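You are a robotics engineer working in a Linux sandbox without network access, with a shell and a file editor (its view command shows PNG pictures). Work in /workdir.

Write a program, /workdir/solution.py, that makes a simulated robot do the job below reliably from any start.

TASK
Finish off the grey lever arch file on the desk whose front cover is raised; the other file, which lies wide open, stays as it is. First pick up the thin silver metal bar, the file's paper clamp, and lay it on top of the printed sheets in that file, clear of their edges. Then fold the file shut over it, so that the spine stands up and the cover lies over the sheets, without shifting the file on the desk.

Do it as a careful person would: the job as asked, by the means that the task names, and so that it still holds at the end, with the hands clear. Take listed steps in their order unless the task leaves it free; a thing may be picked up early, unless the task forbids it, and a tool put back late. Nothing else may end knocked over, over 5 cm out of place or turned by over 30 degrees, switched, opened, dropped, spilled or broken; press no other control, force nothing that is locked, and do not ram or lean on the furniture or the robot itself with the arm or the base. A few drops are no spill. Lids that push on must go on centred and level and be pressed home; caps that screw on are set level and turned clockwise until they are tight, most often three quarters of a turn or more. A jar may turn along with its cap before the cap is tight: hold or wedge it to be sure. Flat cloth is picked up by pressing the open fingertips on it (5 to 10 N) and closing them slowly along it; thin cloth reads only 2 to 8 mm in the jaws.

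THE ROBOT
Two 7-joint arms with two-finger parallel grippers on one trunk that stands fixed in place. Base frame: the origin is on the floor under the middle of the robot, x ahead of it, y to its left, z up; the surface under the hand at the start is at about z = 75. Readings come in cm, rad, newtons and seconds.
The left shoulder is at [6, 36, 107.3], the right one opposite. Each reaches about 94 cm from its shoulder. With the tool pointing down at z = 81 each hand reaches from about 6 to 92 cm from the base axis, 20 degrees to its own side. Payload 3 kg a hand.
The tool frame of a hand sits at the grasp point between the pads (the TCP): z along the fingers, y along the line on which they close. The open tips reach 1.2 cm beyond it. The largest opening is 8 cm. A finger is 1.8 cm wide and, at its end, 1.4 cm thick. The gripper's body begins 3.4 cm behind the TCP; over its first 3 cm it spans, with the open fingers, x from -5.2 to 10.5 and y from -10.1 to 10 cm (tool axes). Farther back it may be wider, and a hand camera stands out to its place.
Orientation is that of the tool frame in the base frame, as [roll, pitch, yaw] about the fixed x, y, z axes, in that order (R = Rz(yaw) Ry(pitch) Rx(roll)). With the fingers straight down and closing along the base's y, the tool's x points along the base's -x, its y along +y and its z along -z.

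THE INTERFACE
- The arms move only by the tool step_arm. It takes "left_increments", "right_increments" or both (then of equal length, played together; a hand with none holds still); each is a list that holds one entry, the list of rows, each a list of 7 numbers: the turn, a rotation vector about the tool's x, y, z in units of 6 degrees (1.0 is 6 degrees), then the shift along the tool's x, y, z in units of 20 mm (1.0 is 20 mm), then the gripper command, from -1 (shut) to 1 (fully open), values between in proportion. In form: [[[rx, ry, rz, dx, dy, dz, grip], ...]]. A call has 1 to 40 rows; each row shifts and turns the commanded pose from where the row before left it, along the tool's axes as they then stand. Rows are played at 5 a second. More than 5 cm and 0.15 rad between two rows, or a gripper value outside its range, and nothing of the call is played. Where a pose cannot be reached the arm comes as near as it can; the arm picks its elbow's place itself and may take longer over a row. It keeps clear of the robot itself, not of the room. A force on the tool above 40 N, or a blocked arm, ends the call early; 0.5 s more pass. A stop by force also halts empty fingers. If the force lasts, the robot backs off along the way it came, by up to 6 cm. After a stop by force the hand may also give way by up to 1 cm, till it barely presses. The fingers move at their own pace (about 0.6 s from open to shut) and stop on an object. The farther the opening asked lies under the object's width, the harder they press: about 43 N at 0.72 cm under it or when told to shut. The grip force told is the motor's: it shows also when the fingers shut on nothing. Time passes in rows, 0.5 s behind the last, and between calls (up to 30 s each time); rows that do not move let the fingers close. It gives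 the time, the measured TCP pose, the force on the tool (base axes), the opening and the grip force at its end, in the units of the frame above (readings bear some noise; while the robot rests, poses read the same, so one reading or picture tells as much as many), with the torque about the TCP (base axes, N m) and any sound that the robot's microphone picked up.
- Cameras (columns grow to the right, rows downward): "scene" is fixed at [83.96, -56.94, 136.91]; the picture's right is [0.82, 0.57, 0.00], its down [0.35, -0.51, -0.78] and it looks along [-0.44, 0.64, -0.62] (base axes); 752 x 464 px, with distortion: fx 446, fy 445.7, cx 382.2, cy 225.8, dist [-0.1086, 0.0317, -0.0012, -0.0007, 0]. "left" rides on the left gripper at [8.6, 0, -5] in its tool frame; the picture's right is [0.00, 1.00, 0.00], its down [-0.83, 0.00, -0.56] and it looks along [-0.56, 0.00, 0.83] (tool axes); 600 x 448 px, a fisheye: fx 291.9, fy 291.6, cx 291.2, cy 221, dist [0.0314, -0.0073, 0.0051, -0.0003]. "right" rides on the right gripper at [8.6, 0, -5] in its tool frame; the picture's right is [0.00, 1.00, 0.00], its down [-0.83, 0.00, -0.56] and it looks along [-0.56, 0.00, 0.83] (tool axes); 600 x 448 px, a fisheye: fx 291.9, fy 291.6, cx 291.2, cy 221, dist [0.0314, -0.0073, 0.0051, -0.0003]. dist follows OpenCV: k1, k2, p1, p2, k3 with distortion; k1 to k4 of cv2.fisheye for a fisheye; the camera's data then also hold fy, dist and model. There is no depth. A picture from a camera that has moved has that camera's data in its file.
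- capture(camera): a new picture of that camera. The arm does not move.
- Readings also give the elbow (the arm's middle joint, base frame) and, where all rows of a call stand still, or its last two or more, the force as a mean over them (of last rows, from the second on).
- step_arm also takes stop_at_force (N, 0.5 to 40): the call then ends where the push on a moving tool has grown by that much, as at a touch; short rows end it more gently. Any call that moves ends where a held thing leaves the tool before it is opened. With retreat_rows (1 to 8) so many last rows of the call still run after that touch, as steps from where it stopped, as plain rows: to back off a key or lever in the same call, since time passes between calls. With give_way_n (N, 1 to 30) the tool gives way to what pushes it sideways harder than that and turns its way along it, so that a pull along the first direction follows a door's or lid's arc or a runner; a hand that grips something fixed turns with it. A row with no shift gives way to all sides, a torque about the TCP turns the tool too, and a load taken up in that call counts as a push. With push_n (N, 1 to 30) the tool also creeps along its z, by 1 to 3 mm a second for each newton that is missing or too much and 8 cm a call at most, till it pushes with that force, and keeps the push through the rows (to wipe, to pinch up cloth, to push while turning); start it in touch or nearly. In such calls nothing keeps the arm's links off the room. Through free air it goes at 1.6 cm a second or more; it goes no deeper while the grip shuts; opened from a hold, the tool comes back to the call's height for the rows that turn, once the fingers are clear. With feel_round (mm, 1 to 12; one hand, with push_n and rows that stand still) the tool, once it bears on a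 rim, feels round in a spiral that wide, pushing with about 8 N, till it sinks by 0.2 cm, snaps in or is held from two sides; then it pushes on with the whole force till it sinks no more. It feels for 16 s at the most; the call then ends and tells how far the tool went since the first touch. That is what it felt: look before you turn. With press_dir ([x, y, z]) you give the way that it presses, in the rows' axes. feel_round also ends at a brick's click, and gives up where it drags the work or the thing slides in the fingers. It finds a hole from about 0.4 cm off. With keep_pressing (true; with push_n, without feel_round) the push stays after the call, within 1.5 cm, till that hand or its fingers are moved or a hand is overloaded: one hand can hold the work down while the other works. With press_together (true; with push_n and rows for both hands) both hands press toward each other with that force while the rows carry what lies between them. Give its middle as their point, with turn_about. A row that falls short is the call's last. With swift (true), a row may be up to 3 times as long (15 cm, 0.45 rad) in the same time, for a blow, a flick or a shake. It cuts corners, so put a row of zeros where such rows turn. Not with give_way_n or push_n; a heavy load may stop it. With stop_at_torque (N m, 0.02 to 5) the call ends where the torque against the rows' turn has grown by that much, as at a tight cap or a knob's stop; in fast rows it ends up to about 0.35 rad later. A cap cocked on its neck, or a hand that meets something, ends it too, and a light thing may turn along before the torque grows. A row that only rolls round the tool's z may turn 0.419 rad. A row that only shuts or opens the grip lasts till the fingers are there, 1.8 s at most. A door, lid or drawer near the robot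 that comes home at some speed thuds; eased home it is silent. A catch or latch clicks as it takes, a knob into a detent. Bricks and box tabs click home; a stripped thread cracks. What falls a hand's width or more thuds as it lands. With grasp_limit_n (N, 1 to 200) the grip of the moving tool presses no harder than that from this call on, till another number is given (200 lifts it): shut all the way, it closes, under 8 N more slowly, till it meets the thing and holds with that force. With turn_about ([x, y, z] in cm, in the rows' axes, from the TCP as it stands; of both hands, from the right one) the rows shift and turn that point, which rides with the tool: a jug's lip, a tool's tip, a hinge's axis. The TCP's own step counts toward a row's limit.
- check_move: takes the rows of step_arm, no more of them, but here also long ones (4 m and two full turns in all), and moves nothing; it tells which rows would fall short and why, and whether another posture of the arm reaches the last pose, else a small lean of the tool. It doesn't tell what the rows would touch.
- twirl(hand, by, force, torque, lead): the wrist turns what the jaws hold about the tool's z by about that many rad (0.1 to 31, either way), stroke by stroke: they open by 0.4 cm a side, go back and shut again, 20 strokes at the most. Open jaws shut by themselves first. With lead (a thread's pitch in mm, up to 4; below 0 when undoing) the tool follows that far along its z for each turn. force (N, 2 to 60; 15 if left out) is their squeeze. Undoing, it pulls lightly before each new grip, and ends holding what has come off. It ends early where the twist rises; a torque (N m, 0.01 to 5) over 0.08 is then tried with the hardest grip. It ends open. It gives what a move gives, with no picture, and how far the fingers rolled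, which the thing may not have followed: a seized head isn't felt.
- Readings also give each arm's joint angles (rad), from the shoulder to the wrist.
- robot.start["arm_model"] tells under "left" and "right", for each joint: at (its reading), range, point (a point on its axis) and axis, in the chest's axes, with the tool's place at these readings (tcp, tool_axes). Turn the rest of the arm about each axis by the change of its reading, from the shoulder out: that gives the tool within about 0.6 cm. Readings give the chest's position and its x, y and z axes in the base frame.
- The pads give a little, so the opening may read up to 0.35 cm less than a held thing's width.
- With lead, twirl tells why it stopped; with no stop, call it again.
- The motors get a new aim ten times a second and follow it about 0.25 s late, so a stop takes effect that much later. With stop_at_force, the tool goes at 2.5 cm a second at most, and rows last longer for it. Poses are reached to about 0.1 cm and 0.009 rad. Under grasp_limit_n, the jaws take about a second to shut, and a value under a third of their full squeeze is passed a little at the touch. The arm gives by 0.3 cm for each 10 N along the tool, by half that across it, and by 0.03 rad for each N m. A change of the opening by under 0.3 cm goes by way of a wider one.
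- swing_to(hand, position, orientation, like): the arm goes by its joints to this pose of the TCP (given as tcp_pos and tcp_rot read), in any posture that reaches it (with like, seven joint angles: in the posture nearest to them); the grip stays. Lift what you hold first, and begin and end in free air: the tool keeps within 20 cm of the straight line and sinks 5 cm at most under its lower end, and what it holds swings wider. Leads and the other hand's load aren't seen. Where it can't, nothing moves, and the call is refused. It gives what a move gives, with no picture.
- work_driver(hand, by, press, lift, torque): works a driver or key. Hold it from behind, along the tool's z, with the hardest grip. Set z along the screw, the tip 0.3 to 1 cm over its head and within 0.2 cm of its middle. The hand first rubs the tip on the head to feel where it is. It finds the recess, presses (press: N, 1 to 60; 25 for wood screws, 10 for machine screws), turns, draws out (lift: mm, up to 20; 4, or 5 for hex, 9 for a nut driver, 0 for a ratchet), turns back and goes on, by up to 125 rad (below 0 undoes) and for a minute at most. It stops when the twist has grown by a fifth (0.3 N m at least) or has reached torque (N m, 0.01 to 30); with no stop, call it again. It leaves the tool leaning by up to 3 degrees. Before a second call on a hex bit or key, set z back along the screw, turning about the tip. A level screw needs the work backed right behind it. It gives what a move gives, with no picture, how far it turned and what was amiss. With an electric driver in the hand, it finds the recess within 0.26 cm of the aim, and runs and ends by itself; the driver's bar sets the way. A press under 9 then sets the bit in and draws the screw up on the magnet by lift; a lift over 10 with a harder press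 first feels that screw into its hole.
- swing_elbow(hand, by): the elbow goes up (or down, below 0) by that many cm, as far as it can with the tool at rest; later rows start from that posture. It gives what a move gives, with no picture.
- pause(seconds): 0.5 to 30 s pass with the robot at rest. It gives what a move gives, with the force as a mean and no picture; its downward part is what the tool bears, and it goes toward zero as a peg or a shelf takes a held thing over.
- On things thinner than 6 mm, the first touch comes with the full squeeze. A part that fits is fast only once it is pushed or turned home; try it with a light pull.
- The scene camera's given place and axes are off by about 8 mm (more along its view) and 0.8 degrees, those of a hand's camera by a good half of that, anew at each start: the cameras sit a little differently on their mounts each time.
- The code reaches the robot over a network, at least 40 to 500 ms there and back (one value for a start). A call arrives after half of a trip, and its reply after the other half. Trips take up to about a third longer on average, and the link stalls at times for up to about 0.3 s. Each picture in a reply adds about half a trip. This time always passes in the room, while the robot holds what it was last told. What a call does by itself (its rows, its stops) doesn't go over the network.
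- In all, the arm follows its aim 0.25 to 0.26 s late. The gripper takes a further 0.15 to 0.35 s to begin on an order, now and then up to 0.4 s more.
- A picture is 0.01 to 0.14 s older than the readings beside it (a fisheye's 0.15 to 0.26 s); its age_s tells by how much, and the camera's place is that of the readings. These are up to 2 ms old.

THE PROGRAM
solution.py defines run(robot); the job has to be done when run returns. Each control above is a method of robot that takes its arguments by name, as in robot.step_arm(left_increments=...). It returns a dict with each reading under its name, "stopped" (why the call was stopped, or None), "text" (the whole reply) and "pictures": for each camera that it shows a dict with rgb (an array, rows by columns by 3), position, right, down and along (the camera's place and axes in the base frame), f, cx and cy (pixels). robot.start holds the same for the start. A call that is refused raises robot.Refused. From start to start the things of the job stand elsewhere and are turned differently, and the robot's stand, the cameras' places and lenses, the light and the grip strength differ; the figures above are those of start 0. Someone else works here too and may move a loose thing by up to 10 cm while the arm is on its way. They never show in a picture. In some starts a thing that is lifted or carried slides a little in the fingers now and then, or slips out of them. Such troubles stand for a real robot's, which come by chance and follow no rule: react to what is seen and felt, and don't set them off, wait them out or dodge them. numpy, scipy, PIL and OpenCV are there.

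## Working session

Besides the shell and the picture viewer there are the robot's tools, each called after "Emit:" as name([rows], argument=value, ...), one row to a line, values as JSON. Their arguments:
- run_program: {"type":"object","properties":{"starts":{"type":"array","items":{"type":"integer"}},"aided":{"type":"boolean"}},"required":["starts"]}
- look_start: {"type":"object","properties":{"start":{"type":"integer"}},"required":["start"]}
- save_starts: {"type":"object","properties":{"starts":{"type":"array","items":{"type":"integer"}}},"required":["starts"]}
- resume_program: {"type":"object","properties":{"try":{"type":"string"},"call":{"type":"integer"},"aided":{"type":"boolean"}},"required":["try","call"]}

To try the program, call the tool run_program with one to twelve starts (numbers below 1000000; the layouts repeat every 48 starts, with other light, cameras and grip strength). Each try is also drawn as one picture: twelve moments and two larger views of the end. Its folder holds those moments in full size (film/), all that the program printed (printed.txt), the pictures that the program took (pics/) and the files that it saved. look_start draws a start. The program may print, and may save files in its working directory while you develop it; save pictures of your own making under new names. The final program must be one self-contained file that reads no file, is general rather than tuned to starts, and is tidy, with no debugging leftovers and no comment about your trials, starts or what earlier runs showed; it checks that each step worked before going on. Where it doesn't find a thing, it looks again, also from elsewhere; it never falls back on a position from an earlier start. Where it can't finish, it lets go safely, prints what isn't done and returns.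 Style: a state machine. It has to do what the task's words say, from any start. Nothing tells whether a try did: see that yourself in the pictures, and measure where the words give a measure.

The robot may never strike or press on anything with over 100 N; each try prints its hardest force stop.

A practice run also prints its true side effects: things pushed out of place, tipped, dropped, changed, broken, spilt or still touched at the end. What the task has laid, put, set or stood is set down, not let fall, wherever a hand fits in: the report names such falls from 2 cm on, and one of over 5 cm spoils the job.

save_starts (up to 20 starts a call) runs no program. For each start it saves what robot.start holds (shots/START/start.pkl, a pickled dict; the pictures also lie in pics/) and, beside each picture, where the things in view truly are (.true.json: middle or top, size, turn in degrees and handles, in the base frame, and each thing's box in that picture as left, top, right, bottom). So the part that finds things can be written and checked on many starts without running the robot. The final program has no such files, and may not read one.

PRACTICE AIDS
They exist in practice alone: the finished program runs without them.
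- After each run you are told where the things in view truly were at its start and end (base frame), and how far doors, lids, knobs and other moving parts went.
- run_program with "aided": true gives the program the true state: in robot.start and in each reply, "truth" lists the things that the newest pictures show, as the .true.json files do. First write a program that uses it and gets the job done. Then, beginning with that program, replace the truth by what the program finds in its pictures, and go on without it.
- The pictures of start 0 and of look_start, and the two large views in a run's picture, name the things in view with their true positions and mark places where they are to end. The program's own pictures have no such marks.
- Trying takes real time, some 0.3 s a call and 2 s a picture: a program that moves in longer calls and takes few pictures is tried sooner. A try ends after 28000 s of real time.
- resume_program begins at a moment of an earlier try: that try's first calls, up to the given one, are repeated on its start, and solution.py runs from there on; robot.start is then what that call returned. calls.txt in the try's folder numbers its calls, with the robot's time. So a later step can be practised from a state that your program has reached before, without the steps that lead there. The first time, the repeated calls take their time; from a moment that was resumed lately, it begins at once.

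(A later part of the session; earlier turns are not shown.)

Emit:
run_program(starts=[32,1,2,3,5,23])

```text
start 32: the program ran to its end; ended at 155 s after 63 calls; force stops 0; side effects: none; picture: runs/011_start32/film.png
truly, at the start (base frame, cm): paper compressor bar middle [87.2, -8.0, 75.2], turned -6.0 degrees; voucher file posts top [62.0, -3.8, 75.3], turned -90.0 degrees; voucher file spine middle [62.4, 14.6, 75.1], turned to 0.0 degrees (shut 90.0, open 0.0); voucher file cover middle [62.0, 13.7, 88.7], turned to 108.0 degrees (shut 101.0, open 0.0); voucher file arches middle [62.0, 8.6, 78.7], turned to -0.0 degrees (shut 0.0, open 25.0); voucher file lever middle [58.9, 7.1, 76.8], turned to -0.0 degrees (shut 0.0, open 68.0); cash voucher middle [62.5, -3.0, 75.4], its own corners [[47.9, 6.7, 75.3], [47.6, -14.3, 75.3], [77.3, -14.7, 75.3], [77.6, 6.3, 75.3]], 100% lying open; cash voucher middle [61.9, -2.8, 75.3], its own corners [[47.0, 6.7, 75.3], [47.1, -14.3, 75.3], [76.8, -14.2, 75.3], [76.7, 6.8, 75.3]], 100% lying open; cash voucher middle [62.2, -2.7, 75.3], its own corners [[47.5, 7.0, 75.3], [47.2, -14.0, 75.3], [76.9, -14.4, 75.3], [77.2, 6.6, 75.3]], 100% lying open; voucher file middle [62.0, -3.1, 77.6], turned -90.0 degrees; compressor bar near jaw middle [87.1, -9.1, 75.6], slid to 0.06 (shut 0.0, open -0.2)
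truly, at the end (base frame, cm): voucher file posts top [62.0, -3.8, 75.3], turned -91.0 degrees; voucher file spine middle [62.6, 11.0, 78.7], turned to 91.0 degrees (shut 90.0, open 0.0); voucher file cover middle [62.0, -3.0, 78.8], turned to 102.5 degrees (shut 101.0, open 0.0); voucher file arches middle [62.2, 8.6, 78.7], turned to -0.0 degrees (shut 0.0, open 25.0); voucher file middle [62.0, -3.1, 77.6], turned -91.0 degrees
truly, parts that move: voucher file spine turns from 90 (shut) to 0 (open) degrees: 0 at the start, 0 to 91 on the way, 91 at the end; voucher file cover turns from 101 (shut) to 0 (open) degrees: 108 at the start, 101.7 to 108 on the way, 102.5 at the end; voucher file arches turns from 0 (shut) to 25 (open) degrees: -0 at the start, -0 to -0 on the way, -0 at the end; voucher file lever turns from 0 (shut) to 68 (open) degrees: -0 at the start, -0 to -0 on the way, -0 at the end; compressor bar near jaw slides from 0 (shut) to -2 (open) mm: 0.6 at the start, 0.6 to 0.6 on the way, 0.6 at the end; compressor bar far jaw slides from 0 (shut) to -2 (open) mm: 0.6 at the start, 0.6 to 0.6 on the way, 0.6 at the end; lower front tray link turns from 0 (shut) to 39 (open) degrees: 0 at the start, 0 to 0 on the way, 0 at the end; bill file cover turns from 101 (shut) to 0 (open) degrees: -0 at the start, -0 to -0 on the way, -0 at the end
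find_file find_bar pick_bar lay_bar check_bar lower_cover check_cover push_spine check_shut | Done.

start 1: the program ran to its end; ended at 153 s after 71 calls; force stops 0; side effects: none; picture: runs/011_start1/film.png
truly, at the start (base frame, cm): paper compressor bar middle [89.8, -19.4, 75.2], turned -44.0 degrees; voucher file posts top [62.0, 1.2, 75.3], turned -90.0 degrees; voucher file spine middle [62.4, 19.6, 75.1], turned to 0.0 degrees (shut 90.0, open 0.0); voucher file cover middle [62.0, 18.7, 88.7], turned to 108.0 degrees (shut 101.0, open 0.0); cash voucher middle [62.5, 2.1, 75.4], its own corners [[47.9, 11.8, 75.3], [47.6, -9.2, 75.3], [77.3, -9.7, 75.3], [77.6, 11.3, 75.3]], 100% lying open; cash voucher middle [61.9, 2.2, 75.3], its own corners [[47.0, 11.7, 75.3], [47.1, -9.3, 75.3], [76.8, -9.2, 75.3], [76.7, 11.8, 75.3]], 100% lying open; cash voucher middle [62.2, 2.3, 75.3], its own corners [[47.5, 12.1, 75.3], [47.2, -8.9, 75.3], [76.9, -9.4, 75.3], [77.2, 11.6, 75.3]], 100% lying open; voucher file middle [62.0, 2.0, 77.6], turned -90.0 degrees; voucher file arches middle [62.0, 13.6, 78.7], turned to -0.0 degrees (shut 0.0, open 25.0); voucher file lever middle [58.9, 12.1, 76.8], turned to -0.0 degrees (shut 0.0, open 68.0); compressor bar near jaw middle [89.1, -20.2, 75.6], slid to 0.06 (shut 0.0, open -0.2); compressor bar far jaw middle [90.5, -18.6, 75.6], slid to 0.06 (shut 0.0, open -0.2)
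truly, at the end (base frame, cm): voucher file posts top [62.0, 1.4, 75.3], turned -91.0 degrees; voucher file spine middle [62.6, 16.2, 78.7], turned to 91.0 degrees (shut 90.0, open 0.0); voucher file cover middle [62.1, 2.2, 78.8], turned to 102.5 degrees (shut 101.0, open 0.0); voucher file arches middle [62.2, 13.8, 78.7], turned to -0.0 degrees (shut 0.0, open 25.0); cash voucher middle [62.5, 2.1, 75.4], its own corners [[48.0, 12.0, 75.3], [47.5, -9.0, 75.3], [77.2, -9.7, 75.3], [77.7, 11.3, 75.3]], 100% lying open; voucher file middle [62.1, 2.1, 77.6], turned -91.0 degrees
truly, parts that move: voucher file spine turns from 90 (shut) to 0 (open) degrees: 0 at the start, 0 to 91 on the way, 91 at the end; voucher file cover turns from 101 (shut) to 0 (open) degrees: 108 at the start, 101.8 to 108 on the way, 102.5 at the end; voucher file arches turns from 0 (shut) to 25 (open) degrees: -0 at the start, -0 to -0 on the way, -0 at the end; voucher file lever turns from 0 (shut) to 68 (open) degrees: -0 at the start, -0 to -0 on the way, -0 at the end; compressor bar near jaw slides from 0 (shut) to -2 (open) mm: 0.6 at the start, 0.6 to 0.6 on the way, 0.6 at the end; compressor bar far jaw slides from 0 (shut) to -2 (open) mm: 0.6 at the start, 0.6 to 0.6 on the way, 0.6 at the end; bill file lever turns from 0 (shut) to 68 (open) degrees: -0 at the start, -0 to -0 on the way, -0 at the end; bill file arches turns from 0 (shut) to 25 (open) degrees: -0 at the start, -0 to -0 on the way, -0 at the end
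find_file find_bar pick_bar lay_bar check_bar lower_cover check_cover push_spine check_shut | Done.

start 2: the program ran to its end; ended at 151 s after 63 calls; force stops 0; side effects: none; picture: runs/011_start2/film.png
truly, at the start (base frame, cm): paper compressor bar middle [67.4, -14.8, 75.2], turned -108.0 degrees; voucher file posts top [62.0, 6.2, 75.3], turned -90.0 degrees; voucher file spine middle [62.4, 24.6, 75.1], turned to 0.0 degrees (shut 90.0, open 0.0); voucher file cover middle [62.0, 23.7, 88.7], turned to 108.0 degrees (shut 101.0, open 0.0); voucher file arches middle [62.0, 18.6, 78.7], turned to -0.0 degrees (shut 0.0, open 25.0); voucher file lever middle [58.9, 17.1, 76.8], turned to -0.0 degrees (shut 0.0, open 68.0)
truly, at the end (base frame, cm): paper compressor bar middle [62.1, 4.3, 75.6], turned -90.0 degrees; voucher file posts top [62.0, 6.5, 75.3], turned -90.0 degrees; voucher file spine middle [62.4, 21.3, 78.7], turned to 91.9 degrees (shut 90.0, open 0.0); voucher file cover middle [62.0, 7.2, 78.8], turned to 101.6 degrees (shut 101.0, open 0.0); voucher file arches middle [62.0, 18.9, 78.7], turned to -0.0 degrees (shut 0.0, open 25.0); compressor bar near jaw middle [61.0, 4.3, 75.9], slid to 0.06 (shut 0.0, open -0.2); compressor bar far jaw middle [63.1, 4.4, 75.9], slid to 0.06 (shut 0.0, open -0.2); cash voucher middle [62.5, 7.3, 75.4], its own corners [[47.9, 17.0, 75.3], [47.5, -3.9, 75.3], [77.2, -4.4, 75.3], [77.6, 16.6, 75.3]], 100% lying open; cash voucher middle [62.1, 7.6, 75.3], its own corners [[47.5, 17.4, 75.3], [47.1, -3.6, 75.3], [76.8, -4.2, 75.3], [77.2, 16.8, 75.3]], 100% lying open; cash voucher middle [61.9, 7.5, 75.3], its own corners [[47.1, 17.0, 75.3], [47.1, -4.0, 75.3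], [76.8, -3.9, 75.3], [76.7, 17.1, 75.3]], 100% lying open; voucher file middle [62.0, 7.2, 77.6], turned -90.0 degrees
truly, parts that move: voucher file spine turns from 90 (shut) to 0 (open) degrees: 0 at the start, 0 to 92 on the way, 91.9 at the end; voucher file cover turns from 101 (shut) to 0 (open) degrees: 108 at the start, 100.8 to 108 on the way, 101.6 at the end; voucher file arches turns from 0 (shut) to 25 (open) degrees: -0 at the start, -0 to -0 on the way, -0 at the end; voucher file lever turns from 0 (shut) to 68 (open) degrees: -0 at the start, -0 to -0 on the way, -0 at the end; compressor bar near jaw slides from 0 (shut) to -2 (open) mm: 0.6 at the start, 0.6 to 0.6 on the way, 0.6 at the end; compressor bar far jaw slides from 0 (shut) to -2 (open) mm: 0.6 at the start, 0.6 to 0.6 on the way, 0.6 at the end; top desk pedestal drawer slides from 0 (shut) to 455 (open) mm: 0 at the start, 0 to 0 on the way, 0 at the end
find_file find_bar pick_bar lay_bar check_bar lower_cover check_cover push_spine check_shut | Done.

start 3: the program ran to its end; ended at 144 s after 65 calls; force stops 0; side effects: none; picture: runs/011_start3/film.png
truly, at the start (base frame, cm): paper compressor bar middle [88.3, -27.9, 75.2], turned 77.0 degrees; voucher file posts top [57.0, -3.8, 75.3], turned -90.0 degrees; voucher file spine middle [57.4, 14.6, 75.1], turned to 0.0 degrees (shut 90.0, open 0.0); voucher file cover middle [57.0, 13.7, 88.7], turned to 108.0 degrees (shut 101.0, open 0.0); voucher file arches middle [57.0, 8.6, 78.7], turned to -0.0 degrees (shut 0.0, open 25.0); voucher file lever middle [53.9, 7.1, 76.8], turned to -0.0 degrees (shut 0.0, open 68.0); voucher file middle [57.0, -3.1, 77.6], turned -90.0 degrees;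 cash voucher middle [57.2, -2.7, 75.3], its own corners [[42.5, 7.0, 75.3], [42.2, -14.0, 75.3], [71.9, -14.4, 75.3], [72.2, 6.6, 75.3]], 100% lying open; cash voucher middle [56.9, -2.8, 75.3], its own corners [[42.0, 6.7, 75.3], [42.1, -14.3, 75.3], [71.8, -14.2, 75.3], [71.7, 6.8, 75.3]], 100% lying open; cash voucher middle [57.5, -3.0, 75.4], its own corners [[42.9, 6.7, 75.3], [42.6, -14.3, 75.3], [72.3, -14.7, 75.3], [72.6, 6.3, 75.3]], 100% lying open
truly, at the end (base frame, cm): paper compressor bar middle [57.5, -5.6, 75.6], turned 89.0 degrees; voucher file posts top [57.1, -3.9, 75.3], turned -90.0 degrees; voucher file spine middle [57.6, 11.0, 78.7], turned to 91.0 degrees (shut 90.0, open 0.0); voucher file cover middle [57.1, -3.0, 78.8], turned to 102.5 degrees (shut 101.0, open 0.0); voucher file arches middle [57.2, 8.5, 78.7], turned to -0.0 degrees (shut 0.0, open 25.0); compressor bar far jaw middle [56.4, -5.6, 75.9], slid to 0.06 (shut 0.0, open -0.2); cash voucher middle [57.5, -3.0, 75.4], its own corners [[43.0, 6.9, 75.3], [42.5, -14.1, 75.3], [72.2, -14.8, 75.3], [72.7, 6.2, 75.3]], 100% lying open; voucher file middle [57.1, -3.1, 77.6], turned -90.0 degrees
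truly, parts that move: voucher file spine turns from 90 (shut) to 0 (open) degrees: 0 at the start, 0 to 91 on the way, 91 at the end; voucher file cover turns from 101 (shut) to 0 (open) degrees: 108 at the start, 101.7 to 108 on the way, 102.5 at the end; voucher file arches turns from 0 (shut) to 25 (open) degrees: -0 at the start, -0 to -0 on the way, -0 at the end; voucher file lever turns from 0 (shut) to 68 (open) degrees: -0 at the start, -0 to -0 on the way, -0 at the end; compressor bar far jaw slides from 0 (shut) to -2 (open) mm: 0.6 at the start, 0.6 to 0.6 on the way, 0.6 at the end; compressor bar near jaw slides from 0 (shut) to -2 (open) mm: 0.6 at the start, 0.6 to 0.6 on the way, 0.6 at the end; bill file lever turns from 0 (shut) to 68 (open) degrees: -0 at the start, -0 to -0 on the way, -0 at the end; bill file arches turns from 0 (shut) to 25 (open) degrees: -0 at the start, -0 to -0 on the way, -0 at the end
find_file find_bar pick_bar lay_bar check_bar lower_cover check_cover push_spine check_shut | Done.

start 5: the program ran to its end; ended at 156 s after 74 calls; force stops 1, the hardest at 40 N; side effects: none; picture: runs/011_start5/film.png
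truly, at the start (base frame, cm): paper compressor bar middle [88.6, -19.4, 75.2], turned 25.0 degrees; voucher file posts top [62.0, -3.8, 75.3], turned -90.0 degrees; voucher file spine middle [62.4, 14.6, 75.1], turned to 0.0 degrees (shut 90.0, open 0.0); voucher file cover middle [62.0, 13.7, 88.7], turned to 108.0 degrees (shut 101.0, open 0.0); voucher file arches middle [62.0, 8.6, 78.7], turned to -0.0 degrees (shut 0.0, open 25.0); voucher file lever middle [58.9, 7.1, 76.8], turned to -0.0 degrees (shut 0.0, open 68.0); voucher file middle [62.0, -3.1, 77.6], turned -90.0 degrees; cash voucher middle [62.2, -2.7, 75.3], its own corners [[47.5, 7.0, 75.3], [47.2, -14.0, 75.3], [76.9, -14.4, 75.3], [77.2, 6.6, 75.3]], 100% lying open; cash voucher middle [61.9, -2.8, 75.3], its own corners [[47.0, 6.7, 75.3], [47.1, -14.3, 75.3], [76.8, -14.2, 75.3], [76.7, 6.8, 75.3]], 100% lying open; cash voucher middle [62.5, -3.0, 75.4], its own corners [[47.9, 6.7, 75.3], [47.6, -14.3, 75.3], [77.3, -14.7, 75.3], [77.6, 6.3, 75.3]], 100% lying open
truly, at the end (base frame, cm): voucher file posts top [62.1, -3.7, 75.3], turned -91.0 degrees; voucher file spine middle [62.6, 11.0, 78.7], turned to 91.8 degrees (shut 90.0, open 0.0); voucher file cover middle [62.1, -3.0, 78.8], turned to 101.7 degrees (shut 101.0, open 0.0); voucher file arches middle [62.2, 8.7, 78.7], turned to -0.0 degrees (shut 0.0, open 25.0); cash voucher middle [62.6, -2.9, 75.4], its own corners [[48.0, 6.9, 75.3], [47.5, -14.1, 75.3], [77.2, -14.8, 75.3], [77.7, 6.2, 75.3]], 100% lying open; voucher file middle [62.1, -3.0, 77.6], turned -91.0 degrees
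truly, parts that move: voucher file spine turns from 90 (shut) to 0 (open) degrees: 0 at the start, 0 to 92 on the way, 91.8 at the end; voucher file cover turns from 101 (shut) to 0 (open) degrees: 108 at the start, 101.5 to 108 on the way, 101.7 at the end; voucher file arches turns from 0 (shut) to 25 (open) degrees: -0 at the start, -0 to -0 on the way, -0 at the end; voucher file lever turns from 0 (shut) to 68 (open) degrees: -0 at the start, -0 to -0 on the way, -0 at the end; compressor bar far jaw slides from 0 (shut) to -2 (open) mm: 0.6 at the start, 0.6 to 0.6 on the way, 0.6 at the end; compressor bar near jaw slides from 0 (shut) to -2 (open) mm: 0.6 at the start, 0.6 to 0.6 on the way, 0.6 at the end; bill file lever turns from 0 (shut) to 68 (open) degrees: -0 at the start, -0 to -0 on the way, -0 at the end; bill file arches turns from 0 (shut) to 25 (open) degrees: -0 at the start, -0 to -0 on the way, -0 at the end
find_file find_bar pick_bar lay_bar check_bar lower_cover check_cover push_spine check_shut | Done.

start 23: the program ran to its end; ended at 157 s after 69 calls; force stops 0; side effects: none; picture: runs/011_start23/film.png
truly, at the start (base frame, cm): paper compressor bar middle [84.8, -14.6, 75.2], turned 122.0 degrees; voucher file posts top [57.0, -3.8, 75.3], turned -90.0 degrees; voucher file spine middle [57.4, 14.6, 75.1], turned to 0.0 degrees (shut 90.0, open 0.0); voucher file cover middle [57.0, 13.7, 88.7], turned to 108.0 degrees (shut 101.0, open 0.0); voucher file lower eyelet spring middle [56.8, 16.9, 78.9], slid to 0.0 (shut 0.0, open 0.2); voucher file upper eyelet spring middle [57.2, 16.9, 78.9], slid to -0.0 (shut 0.0, open 0.2); voucher file arches middle [57.0, 8.6, 78.7], turned to -0.0 degrees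 (shut 0.0, open 25.0); voucher file lever middle [53.9, 7.1, 76.8], turned to -0.0 degrees (shut 0.0, open 68.0); compressor bar far jaw middle [83.9, -15.2, 75.6], slid to 0.06 (shut 0.0, open -0.2); cash voucher middle [57.5, -3.0, 75.4], its own corners [[42.9, 6.7, 75.3], [42.6, -14.3, 75.3], [72.3, -14.7, 75.3], [72.6, 6.3, 75.3]], 100% lying open; cash voucher middle [57.2, -2.7, 75.3], its own corners [[42.5, 7.0, 75.3], [42.2, -14.0, 75.3], [71.9, -14.4, 75.3], [72.2, 6.6, 75.3]], 100% lying open; cash voucher middle [56.9, -2.8, 75.3], its own corners [[42.0, 6.7, 75.3], [42.1, -14.3, 75.3], [71.8, -14.2, 75.3], [71.7, 6.8, 75.3]], 100% lying open; compressor bar near jaw middle [85.7, -14.0, 75.6], slid to 0.06 (shut 0.0, open -0.2); voucher file middle [57.0, -3.1, 77.6], turned -90.0 degrees
truly, at the end (base frame, cm): voucher file posts top [57.0, -3.8, 75.3], turned -90.0 degrees; voucher file spine middle [57.4, 11.0, 78.7], turned to 91.4 degrees (shut 90.0, open 0.0); voucher file cover middle [57.0, -3.0, 78.8], turned to 102.1 degrees (shut 101.0, open 0.0); voucher file arches middle [57.0, 8.6, 78.7], turned to -0.0 degrees (shut 0.0, open 25.0); cash voucher middle [57.5, -2.9, 75.4], its own corners [[42.9, 6.9, 75.3], [42.5, -14.1, 75.3], [72.2, -14.6, 75.3], [72.6, 6.4, 75.3]], 100% lying open; voucher file middle [57.0, -3.1, 77.6], turned -90.0 degrees
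truly, parts that move: voucher file spine turns from 90 (shut) to 0 (open) degrees: 0 at the start, 0 to 92 on the way, 91.4 at the end; voucher file cover turns from 101 (shut) to 0 (open) degrees: 108 at the start, 101.5 to 108 on the way, 102.1 at the end; voucher file lower eyelet spring slides from 0 (shut) to 2 (open) mm: 0 at the start, 0 to 0 on the way, 0 at the end; voucher file upper eyelet spring slides from 0 (shut) to 2 (open) mm: -0 at the start, -0 to -0 on the way, -0 at the end; voucher file arches turns from 0 (shut) to 25 (open) degrees: -0 at the start, -0 to -0 on the way, -0 at the end; voucher file lever turns from 0 (shut) to 68 (open) degrees: -0 at the start, -0 to -0 on the way, -0 at the end; compressor bar far jaw slides from 0 (shut) to -2 (open) mm: 0.6 at the start, 0.6 to 0.6 on the way, 0.6 at the end; compressor bar near jaw slides from 0 (shut) to -2 (open) mm: 0.6 at the start, 0.6 to 0.6 on the way, 0.6 at the end
find_file find_bar pick_bar lay_bar check_bar lower_cover check_cover push_spine check_shut | Done.
```

```bash
cd /workdir && sed -n 1,48p runs/011_start5/log.txt | cut -c1-260; for s in 32 1 2 3 23; do echo "--- $s"; grep -E "fit_|plan_|feel|hear" runs/011_start$s/log.txt | cut -c1-200; done
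```

```text
== find_file t 0.0
       l [44.01, 48.21, 111.07, -0.03, -0.0, -0.03] err [0.01, 0.21, 0.07, -0.03, -0.0, -0.03] w 8.02 f [0.2, 0.8, 0.0]  
       r [49.89, -24.05, 105.88, 0.03, -0.0, -0.03] err [-0.11, -0.05, -0.12, 0.03, -0.0, -0.03] w 8.02 f [-0.2, 0.6, 0.1]  
   fit_file raised [62. 11.] -0.5 score 0.59
       r [54.97, -10.79, 102.93, 0.03, -0.0, -0.03] err [0.16, 0.15, -0.07, 0.03, -0.0, -0.03] w 8.02 f [0.3, 0.1, -0.3]  
   fit_file raised [62.05 11.15] -0.5 score 0.62
== find_bar t 10.7
       r [54.97, -10.79, 102.93, 0.03, -0.0, -0.03] err [0.16, 0.15, -0.07, 0.03, -0.0, -0.03] w 8.02 f [-0.0, -0.2, 0.0]  
       r [50.06, -23.95, 105.8, 0.03, -0.0, -0.03] err [0.06, 0.05, -0.2, 0.03, -0.0, -0.03] w 8.02 f [-0.1, -0.2, 0.1]  
   fit_bar [ 81.9  -15.75] 13.0 score 0.20
       r [69.99, -27.07, 99.83, 0.03, -0.0, -0.03] err [-0.01, -0.07, -0.17, 0.03, -0.0, -0.03] w 8.02 f [0.4, 0.1, -0.1]  
   fit_bar [ 88.85 -19.2 ] 116.0 score 0.70
== pick_bar t 18.0
   plan_grasp Grasp(pose=Pose(position=array([ 88.78209757, -19.15419923,  76.49776218]), heading=np.float64(146.0), lean=-40, roll=0.0), offset=0.0, opening=6.4)
       r [88.79, -18.99, 80.6, 146.02, -39.99, 0.02] err [0.01, 0.16, 0.1, 0.02, 0.01, 0.02] w 6.4 f [0.3, -0.1, -0.4]  
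   fit_bar [ 88.35 -28.85] 110.0 score 0.46
   plan_grasp Grasp(pose=Pose(position=array([ 88.30302115, -28.78290724,  76.49776218]), heading=np.float64(125.0), lean=-40, roll=0.0), offset=0.0, opening=5.4)
       r [88.54, -28.73, 80.44, 125.17, -39.99, 0.09] err [0.24, 0.05, -0.06, 0.17, 0.01, 0.09] w 5.4 f [0.2, -0.3, -0.3]  
   fit_bar [ 87.1  -30.25] 111.0 score 0.63
   plan_grasp Grasp(pose=Pose(position=array([ 87.35586244, -30.60216444,  76.43544927]), heading=np.float64(126.0), lean=-20, roll=0.0), offset=0.0, opening=5.4)
       r [87.29, -30.7, 80.25, 126.03, -20.0, 0.09] err [-0.07, -0.1, -0.19, 0.03, 0.0, 0.09] w 5.4 f [-0.0, -0.1, -0.4]  
   fit_bar [ 86.45 -28.65] 112.0 score 0.70
   plan_grasp Grasp(pose=Pose(position=array([ 85.7679998 , -26.96199027,  76.48923048]), heading=np.float64(112.0), lean=-30, roll=0.0), offset=2.0, opening=4.4)
       r [85.78, -26.85, 80.54, 112.22, -30.02, -0.09] err [0.01, 0.11, 0.05, 0.22, -0.02, -0.09] w 4.38 f [0.0, 0.1, -0.6]  
   fit_bar [ 86.55 -28.55] 111.0 score 0.68
       r [85.9, -26.84, 80.56, 112.22, -29.91, -0.09] err [0.03, 0.02, 0.07, 0.22, 0.09, -0.09] w 4.38 f [0.1, 0.2, -0.0]  
       r [85.9, -26.88, 76.51, 112.22, -29.91, -0.09] err [0.03, -0.02, 0.82, 0.22, 0.09, -0.09] w 4.38 f [-0.1, 0.2, 0.2] stopped in row 15 (right hand): the force on the tool changed by as much as was asked; the commanded pose now  
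       r [85.89, -26.88, 76.62, 112.22, -29.91, -0.09] err [0.02, -0.02, 0.03, 0.22, 0.09, -0.09] w 4.38 f [-0.1, 0.1, -0.1]  
       r [85.89, -26.88, 76.61, 112.22, -29.97, -0.09] err [0.02, -0.02, 0.02, 0.22, 0.03, -0.09] w 1.38 f [0.0, -0.2, 0.0]  
       r [85.87, -26.87, 79.62, 112.22, -29.91, -0.09] err [0.0, -0.01, 0.03, 0.22, 0.09, -0.09] w 1.38 f [-0.7, -0.3, 0.3]  
== lay_bar t 43.0
   fit_file raised [64.15 15.65] -1.0 score 0.44
   plan_laying Pose(position=array([62.03300924, -1.31563737, 76.48923048]), heading=np.float64(179.0), lean=-30, roll=0.0)
       r [62.01, -1.26, 79.87, 178.8, -29.91, 0.02] err [-0.02, 0.06, 0.11, -0.2, 0.09, 0.02] w 1.38 f [0.0, 0.8, -0.5]  
       r [62.14, -1.33, 78.39, 178.74, -29.91, -0.02] err [0.11, -0.01, 2.4, -0.26, 0.09, -0.02] w 1.38 f [0.3, -1.0, 0.9] stopped in row 7 (right hand): the force on the tool changed by as much as was asked; the commanded pose now l 
       r [62.14, -1.32, 78.39, 178.8, -29.91, 0.03] err [0.11, -0.0, 0.0, -0.2, 0.09, 0.03] w 3.97 f [-0.0, -0.0, 0.1]  
       r [61.98, -1.34, 82.42, 178.8, -29.91, 0.03] err [-0.05, -0.02, 0.03, -0.2, 0.09, 0.03] w 3.97 f [-0.0, -0.1, 0.6]  
== check_bar t 53.7
       r [56.75, -6.27, 103.03, 0.09, -0.23, 0.09] err [-0.02, -0.05, 0.03, 0.09, -0.23, 0.09] w 3.97 f [0.0, 0.2, 0.2]  
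   fit_file raised [62.05 11.15] -0.5 score 0.64
   fit_bar [64.51 -1.27] -1.0 score 0.45
== lower_cover t 60.9
       r [61.96, 7.5, 107.03, -0.61, -0.11, 19.51] err [-0.06, -0.16, 0.03, -0.11, -0.11, 0.01] w 7.96 f [0.4, 0.3, 0.1]  
       r [62.13, 9.64, 101.35, -0.61, -0.11, 19.51] err [0.09, -0.02, 0.01, -0.11, -0.11, 0.01] w 7.96 f [0.3, 0.1, -0.0]  
       r [62.13, 9.64, 101.36, -0.61, -0.11, 19.51] err [0.09, -0.02, 0.02, -0.11, -0.11, 0.01] w 3.0 f [0.0, 0.1, 0.2]  
       r [61.87, -13.0, 83.57, -0.61, -0.0, 52.8] err [0.03, -0.09, 0.05, -0.11, -0.0, 0.05] w 2.99 f [0.0, 0.2, -0.8]  
       r [61.87, -12.99, 83.56, -0.61, -0.0, 52.8] err [0.03, -0.08, 0.04, -0.11, -0.0, 0.05] w 7.99 f [-0.0, -0.1, -0.1]  
       r [61.76, -21.76, 83.3, -0.61, -0.0, 52.8] err [-0.0, 0.15, -0.22, -0.11, -0.0, 0.05] w 7.99 f [0.1, -0.4, -0.0]  
--- 32
   fit_file raised [62.15 11.15] -0.75 score 0.60
   fit_file raised [62.2  11.35] -0.75 score 0.65
   fit_bar [ 75.  -17.1] 11.0 score 0.18
   fit_bar [87.5 -7.8] 83.0 score 0.75
   plan_grasp Grasp(pose=Pose(position=array([87.43545787, -7.85042583, 76.49776218]), heading=np.float64(218.0), lean=-40, roll=0.0), offset=0.0, opening=7.4)
   fit_bar [87.3  -8.15] 83.0 score 0.73
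   fit_file raised [61.5  6.2] -0.5 score 0.38
   plan_laying Pose(position=array([ 61.26974688, -10.79863794,  76.49776218]), heading=np.float64(179.5), lean=-40, roll=0.0)
   fit_file raised [62.2 11.2] -0.25 score 0.59
   fit_bar [ 62.05 -10.73] 169.0 score 0.49
   fit_file raised [61.3  9.7] 0.0 score 0.20
   fit_file lowered [62.05 11.35] -0.25 score 0.51
   feel_board_edge (np.float64(-28.505695752788284), np.float64(0.01223781953935088))
--- 1
   fit_file raised [62.  15.5] -0.5 score 0.61
   fit_file raised [62.15 15.65] -0.75 score 0.66
   fit_bar [ 74.4  -12.75] 11.0 score 0.18
   fit_bar [ 89.45 -19.95] 46.0 score 0.69
   plan_grasp Grasp(pose=Pose(position=array([ 86.97375074, -22.51423117,  76.43544927]), heading=np.float64(46.0), lean=20, roll=0.0), offset=-4.0, opening=4.4)
   fit_bar [ 83.55 -21.8 ] 46.0 score 0.69
   plan_grasp Grasp(pose=Pose(position=array([ 84.02094306, -21.31232418,  76.33805266]), heading=np.float64(46.0), lean=10, roll=0.0), offset=0.0, opening=4.4)
   fit_bar [ 81.1  -22.45] 46.0 score 0.71
   plan_grasp Grasp(pose=Pose(position=array([ 81.1 , -22.45,  76.2 ]), heading=np.float64(46.0), lean=0, roll=0.0), offset=0.0, opening=4.4)
   fit_bar [ 81.05 -22.35] 46.0 score 0.71
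   fit_file raised [61.85 16.65] -0.75 score 0.58
   plan_laying Pose(position=array([61.92747688, -1.34854357, 76.2       ]), heading=np.float64(-0.75), lean=0, roll=0.0)
   fit_file raised [62.   15.65] -0.5 score 0.66
   fit_bar [62.15 -1.87] -1.0 score 0.48
   fit_file raised [72.9  14.35] -0.25 score 0.22
   fit_file lowered [62.05 15.85] -0.5 score 0.51
   feel_board_edge (np.float64(-27.871441989511077), np.float64(0.022237819539341785))
--- 2
   fit_file raised [61.35 21.  ] -0.25 score 0.63
   fit_file raised [61.5  21.15] -0.25 score 0.64
   fit_bar [ 66.6 -14.7] 163.0 score 0.74
   plan_grasp Grasp(pose=Pose(position=array([ 66.6, -14.7,  76.2]), heading=np.float64(-17.0), lean=0, roll=0.0), offset=0.0, opening=4.4)
   fit_bar [ 66.85 -14.3 ] 163.0 score 0.75
   fit_file raised [60.85 21.85] -0.5 score 0.66
   plan_laying Pose(position=array([61.42582374,  4.15016183, 76.2       ]), heading=np.float64(-0.25), lean=0, roll=0.0)
   fit_file raised [61.5  21.15] 0.0 score 0.64
   fit_bar [61.66  4.22] -1.0 score 0.54
   fit_file raised [61.05 19.85] 0.0 score 0.20
   fit_file lowered [61.5 21.2] 0.0 score 0.51
   feel_board_edge (np.float64(-28.128297066809846), np.float64(0.0322378195393469))
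--- 3
   fit_file raised [57.5 11.2] -0.5 score 0.65
   fit_file raised [57.45 11.35] -0.5 score 0.64
   fit_bar [ 81.9 -26.1] 166.0 score 0.21
   fit_bar [ 88.25 -27.6 ] 167.0 score 0.73
   plan_grasp Grasp(pose=Pose(position=array([ 88.6741425 , -27.69792101,  76.43544927]), heading=np.float64(-13.0), lean=20, roll=0.0), offset=0.0, opening=4.4)
   fit_bar [ 88.2  -27.65] 167.0 score 0.67
   fit_file raised [56.7  12.35] -0.25 score 0.57
   plan_laying Pose(position=array([57.73693151, -5.65315135, 76.43544927]), heading=np.float64(-0.5), lean=20, roll=0.0)
   fit_file raised [57.45 11.35] -0.5 score 0.65
   fit_bar [57.77 -5.31] -1.0 score 0.61
   fit_file raised [68.8  9.7] 0.25 score 0.21
   fit_file lowered [57.5  11.35] -0.25 score 0.49
   feel_board_edge (np.float64(-28.112489504614157), np.float64(0.01223781953935088))
--- 23
   fit_file raised [57.   10.35] -0.25 score 0.63
   fit_file raised [57.05 10.5 ] -0.5 score 0.64
   fit_bar [ 81.9 -16.8] 32.0 score 0.31
   plan_grasp Grasp(pose=Pose(position=array([ 81.9, -16.8,  76.2]), heading=np.float64(32.0), lean=0, roll=0.0), offset=0.0, opening=4.4)
   fit_bar [ 85.  -14.9] 32.0 score 0.72
   plan_grasp Grasp(pose=Pose(position=array([ 85.36915465, -14.66932658,  76.43544927]), heading=np.float64(32.0), lean=20, roll=0.0), offset=0.0, opening=4.4)
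   fit_bar [ 85.1 -14.8] 32.0 score 0.65
   fit_file raised [35.95 11.2 ] 32.5 score 0.30
   plan_laying Pose(position=array([57.33693151, -6.50315135, 76.43544927]), heading=np.float64(-0.5), lean=20, roll=0.0)
   fit_file raised [57.05 10.5 ] -0.5 score 0.64
   fit_bar [56.76 -6.93] -1.0 score 0.59
   fit_file raised [68.95  9.05] 0.5 score 0.22
   fit_file lowered [57.15 10.5 ] -0.5 score 0.48
   feel_board_edge (np.float64(-27.412226868437024), np.float64(0.022237819539341785))
```

View /workdir/runs/011_start5/film.png

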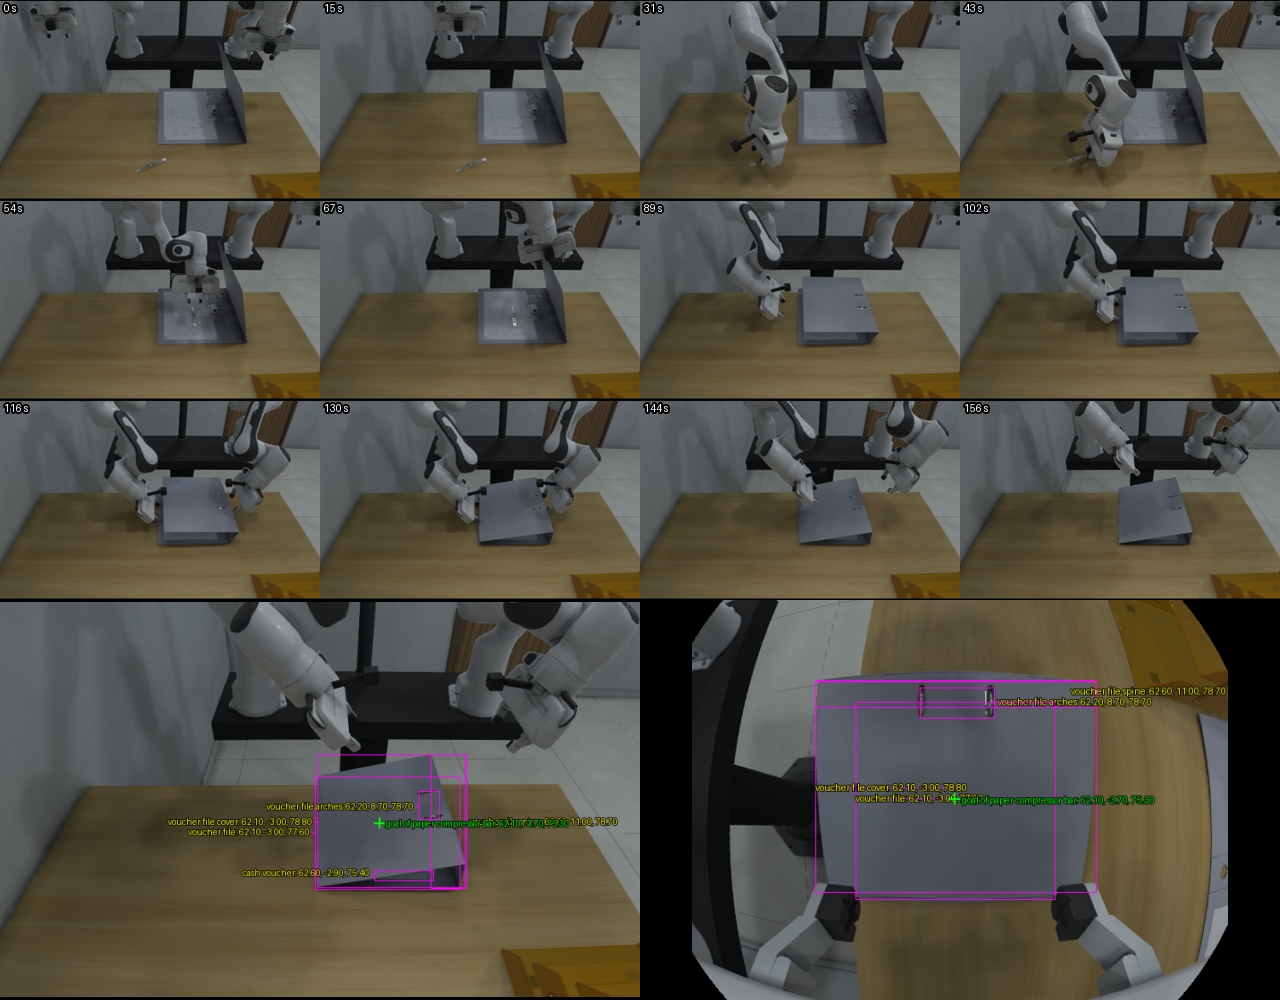

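```bash
cd /workdir && sed -n '49,$p' runs/011_start5/log.txt | cut -c1-330; grep -n -i "40\|stop" runs/011_start5/calls.txt | cut -c1-200 | head -20
```

```text
== check_cover t 79.9
       r [55.04, -10.76, 103.01, -0.38, -0.17, -0.03] err [0.18, 0.03, 0.01, -0.38, -0.17, -0.03] w 7.99 f [-0.2, -0.0, 0.4]  
   fit_file raised [72.85  9.35] 0.25 score 0.21
   fit_file lowered [61.95 11.15] -0.25 score 0.49
== push_spine t 83.0
       r [61.81, -24.11, 78.47, -90.27, -39.71, 0.03] err [0.01, -0.03, -0.03, -0.02, 0.29, 0.03] w 7.99 f [-0.2, -0.2, -0.4]  
       r [61.84, -18.75, 78.09, -90.27, -39.71, 0.03] err [0.02, -0.07, 0.09, -0.02, 0.29, 0.03] w 7.99 f [0.2, -0.1, -0.0]  
       r [61.91, -18.76, 76.53, -90.39, -39.71, -0.02] err [0.09, -0.08, 0.83, -0.14, 0.29, -0.02] w 7.99 f [0.2, 0.4, 0.5] stopped in row 7 (right hand): the force on the tool changed by as much as was asked; the commanded pose now l 
       r [61.88, -18.72, 76.53, -90.33, -39.71, 0.03] err [0.06, -0.04, 0.2, -0.08, 0.29, 0.03] w 7.99 f [0.4, 0.5, 1.4] stopped in row 7 (right hand): the force on the tool passed its limit at 40 N (the readings are from after the 
       r [61.85, -18.44, 76.5, -90.33, -39.71, 0.03] err [0.03, -0.06, 0.17, -0.08, 0.29, 0.03] w 7.98 f [0.1, 0.4, 6.3]  
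       r [61.81, -18.18, 76.51, -90.33, -39.82, 0.03] err [-0.01, -0.1, 0.18, -0.08, 0.18, 0.03] w 7.97 f [0.7, 0.2, 5.2]  
       r [61.81, -17.86, 76.52, -90.33, -39.82, 0.03] err [-0.01, -0.08, 0.19, -0.08, 0.18, 0.03] w 7.97 f [-1.1, 0.0, 5.2]  
       r [61.85, -17.52, 76.53, -90.39, -39.71, -0.21] err [0.02, -0.04, 0.2, -0.14, 0.29, -0.21] w 7.98 f [-1.4, -1.4, 6.2]  
       r [61.82, -17.22, 76.76, -90.39, -39.82, -0.21] err [-0.01, -0.04, 0.43, -0.14, 0.18, -0.21] w 7.98 f [-2.0, -0.0, 10.3]  
   feel_board_edge (np.float64(-28.257331959091896), np.float64(0.0322378195393469))
       r [61.89, -17.5, 76.52, -90.22, -39.82, -0.09] err [0.06, -0.06, 0.39, 0.03, 0.18, -0.09] w 7.98 f [-0.0, 0.1, 9.7]  
       l [62.06, 19.72, 85.45, 89.42, -30.02, -0.21] err [0.07, 0.31, -0.04, -0.33, -0.02, -0.21] w 8.02 f [0.4, 0.2, -0.2]  
       l [62.09, 16.38, 81.44, 89.42, -30.02, -0.21] err [0.12, 0.17, 0.05, -0.33, -0.02, -0.21] w 8.02 f [-0.1, 0.2, 0.1]  
       l [62.01, 13.81, 81.33, 89.47, -30.02, -0.21] err [0.05, 0.2, -0.06, -0.28, -0.02, -0.21] w 8.02 f [-0.3, 1.1, -0.1]  
       l [61.99, 13.6, 81.5, 89.42, -30.02, -0.21] err [0.03, 0.19, 0.11, -0.33, -0.02, -0.21] w 8.02 f [-0.0, -0.4, -0.2]  
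       l [61.96, 13.42, 81.48, 89.42, -30.02, -0.21] err [0.0, 0.21, 0.09, -0.33, -0.02, -0.21] w 8.02 f [-0.0, -0.0, 0.1]  
       l [62.03, 13.28, 81.47, 89.7, -29.91, -0.21] err [0.07, 0.27, 0.08, -0.05, 0.09, -0.21] w 8.02 f [0.1, 2.3, 0.1]  
       l [62.04, 13.02, 81.42, 89.47, -30.02, -0.21] err [0.08, 0.21, 0.03, -0.28, -0.02, -0.21] w 8.02 f [0.2, 1.5, 0.2]  
       l [62.01, 12.78, 81.43, 89.36, -30.02, -0.21] err [0.05, 0.17, 0.04, -0.39, -0.02, -0.21] w 8.02 f [0.4, 0.6, -0.2]  
       l [62.03, 12.73, 81.45, 89.7, -29.91, -0.21] err [0.07, 0.32, 0.06, -0.05, 0.09, -0.21] w 8.02 f [0.2, 3.6, -0.0]  
       l [62.08, 12.72, 81.47, 89.7, -29.79, -0.21] err [0.13, 0.51, 0.08, -0.05, 0.21, -0.21] w 8.02 f [0.8, 5.4, 0.1]  
       l [62.11, 12.71, 81.4, 89.7, -29.68, -0.21] err [0.16, 0.7, 0.01, -0.05, 0.32, -0.21] w 8.02 f [0.3, 9.4, -0.1]  
       l [62.12, 12.6, 81.43, 89.59, -29.68, -0.21] err [0.17, 0.79, 0.04, -0.16, 0.32, -0.21] w 8.02 f [0.5, 10.8, -0.2]  
       l [62.17, 12.47, 81.43, 89.59, -29.62, -0.32] err [0.22, 0.86, 0.04, -0.16, 0.38, -0.32] w 8.02 f [0.5, 12.8, -0.1]  
       l [62.0, 13.04, 81.47, 89.42, -30.02, -0.21] err [0.04, 0.23, 0.08, -0.33, -0.02, -0.21] w 8.02 f [0.3, -0.2, -0.0]  
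       l [61.95, 19.48, 91.44, 89.42, -30.02, -0.21] err [-0.04, 0.07, -0.05, -0.33, -0.02, -0.21] w 8.02 f [0.1, 0.0, 0.0]  
       r [61.77, -17.48, 76.8, -90.39, -39.71, -0.09] err [-0.06, -0.04, -0.05, -0.14, 0.29, -0.09] w 7.98 f [-0.2, -0.5, -1.3]  
       r [61.73, -22.47, 76.76, -90.39, -39.71, -0.02] err [-0.07, -0.03, -0.09, -0.14, 0.29, -0.02] w 7.98 f [-0.1, 0.1, -0.0]  
== check_shut t 141.3
       r [61.78, -10.06, 85.86, -90.39, -39.71, -0.02] err [-0.08, -0.02, -0.14, -0.14, 0.29, -0.02] w 7.98 f [0.1, 0.4, -0.3]  
       r [61.92, -10.2, 78.73, -90.27, -39.71, 0.09] err [0.06, -0.16, 1.23, -0.02, 0.29, 0.09] w 7.98 f [0.9, -0.3, -0.3] stopped in row 27 (right hand): the force on the tool changed by as much as was asked; the commanded pose now  
       r [61.96, -10.18, 85.86, -90.39, -39.71, 0.03] err [0.1, -0.14, -0.14, -0.14, 0.29, 0.03] w 7.98 f [-0.3, -0.3, 0.4]  
       r [61.76, -10.17, 100.03, -90.39, -39.71, 0.03] err [-0.1, -0.13, 0.03, -0.14, 0.29, 0.03] w 7.98 f [-0.3, 0.2, 0.7]  
       l [62.05, 19.48, 99.94, 89.42, -30.02, -0.21] err [0.06, 0.07, -0.06, -0.33, -0.02, -0.21] w 8.02 f [0.1, 0.0, 0.3]  
Done.
40:40 79.9 s step_arm
```

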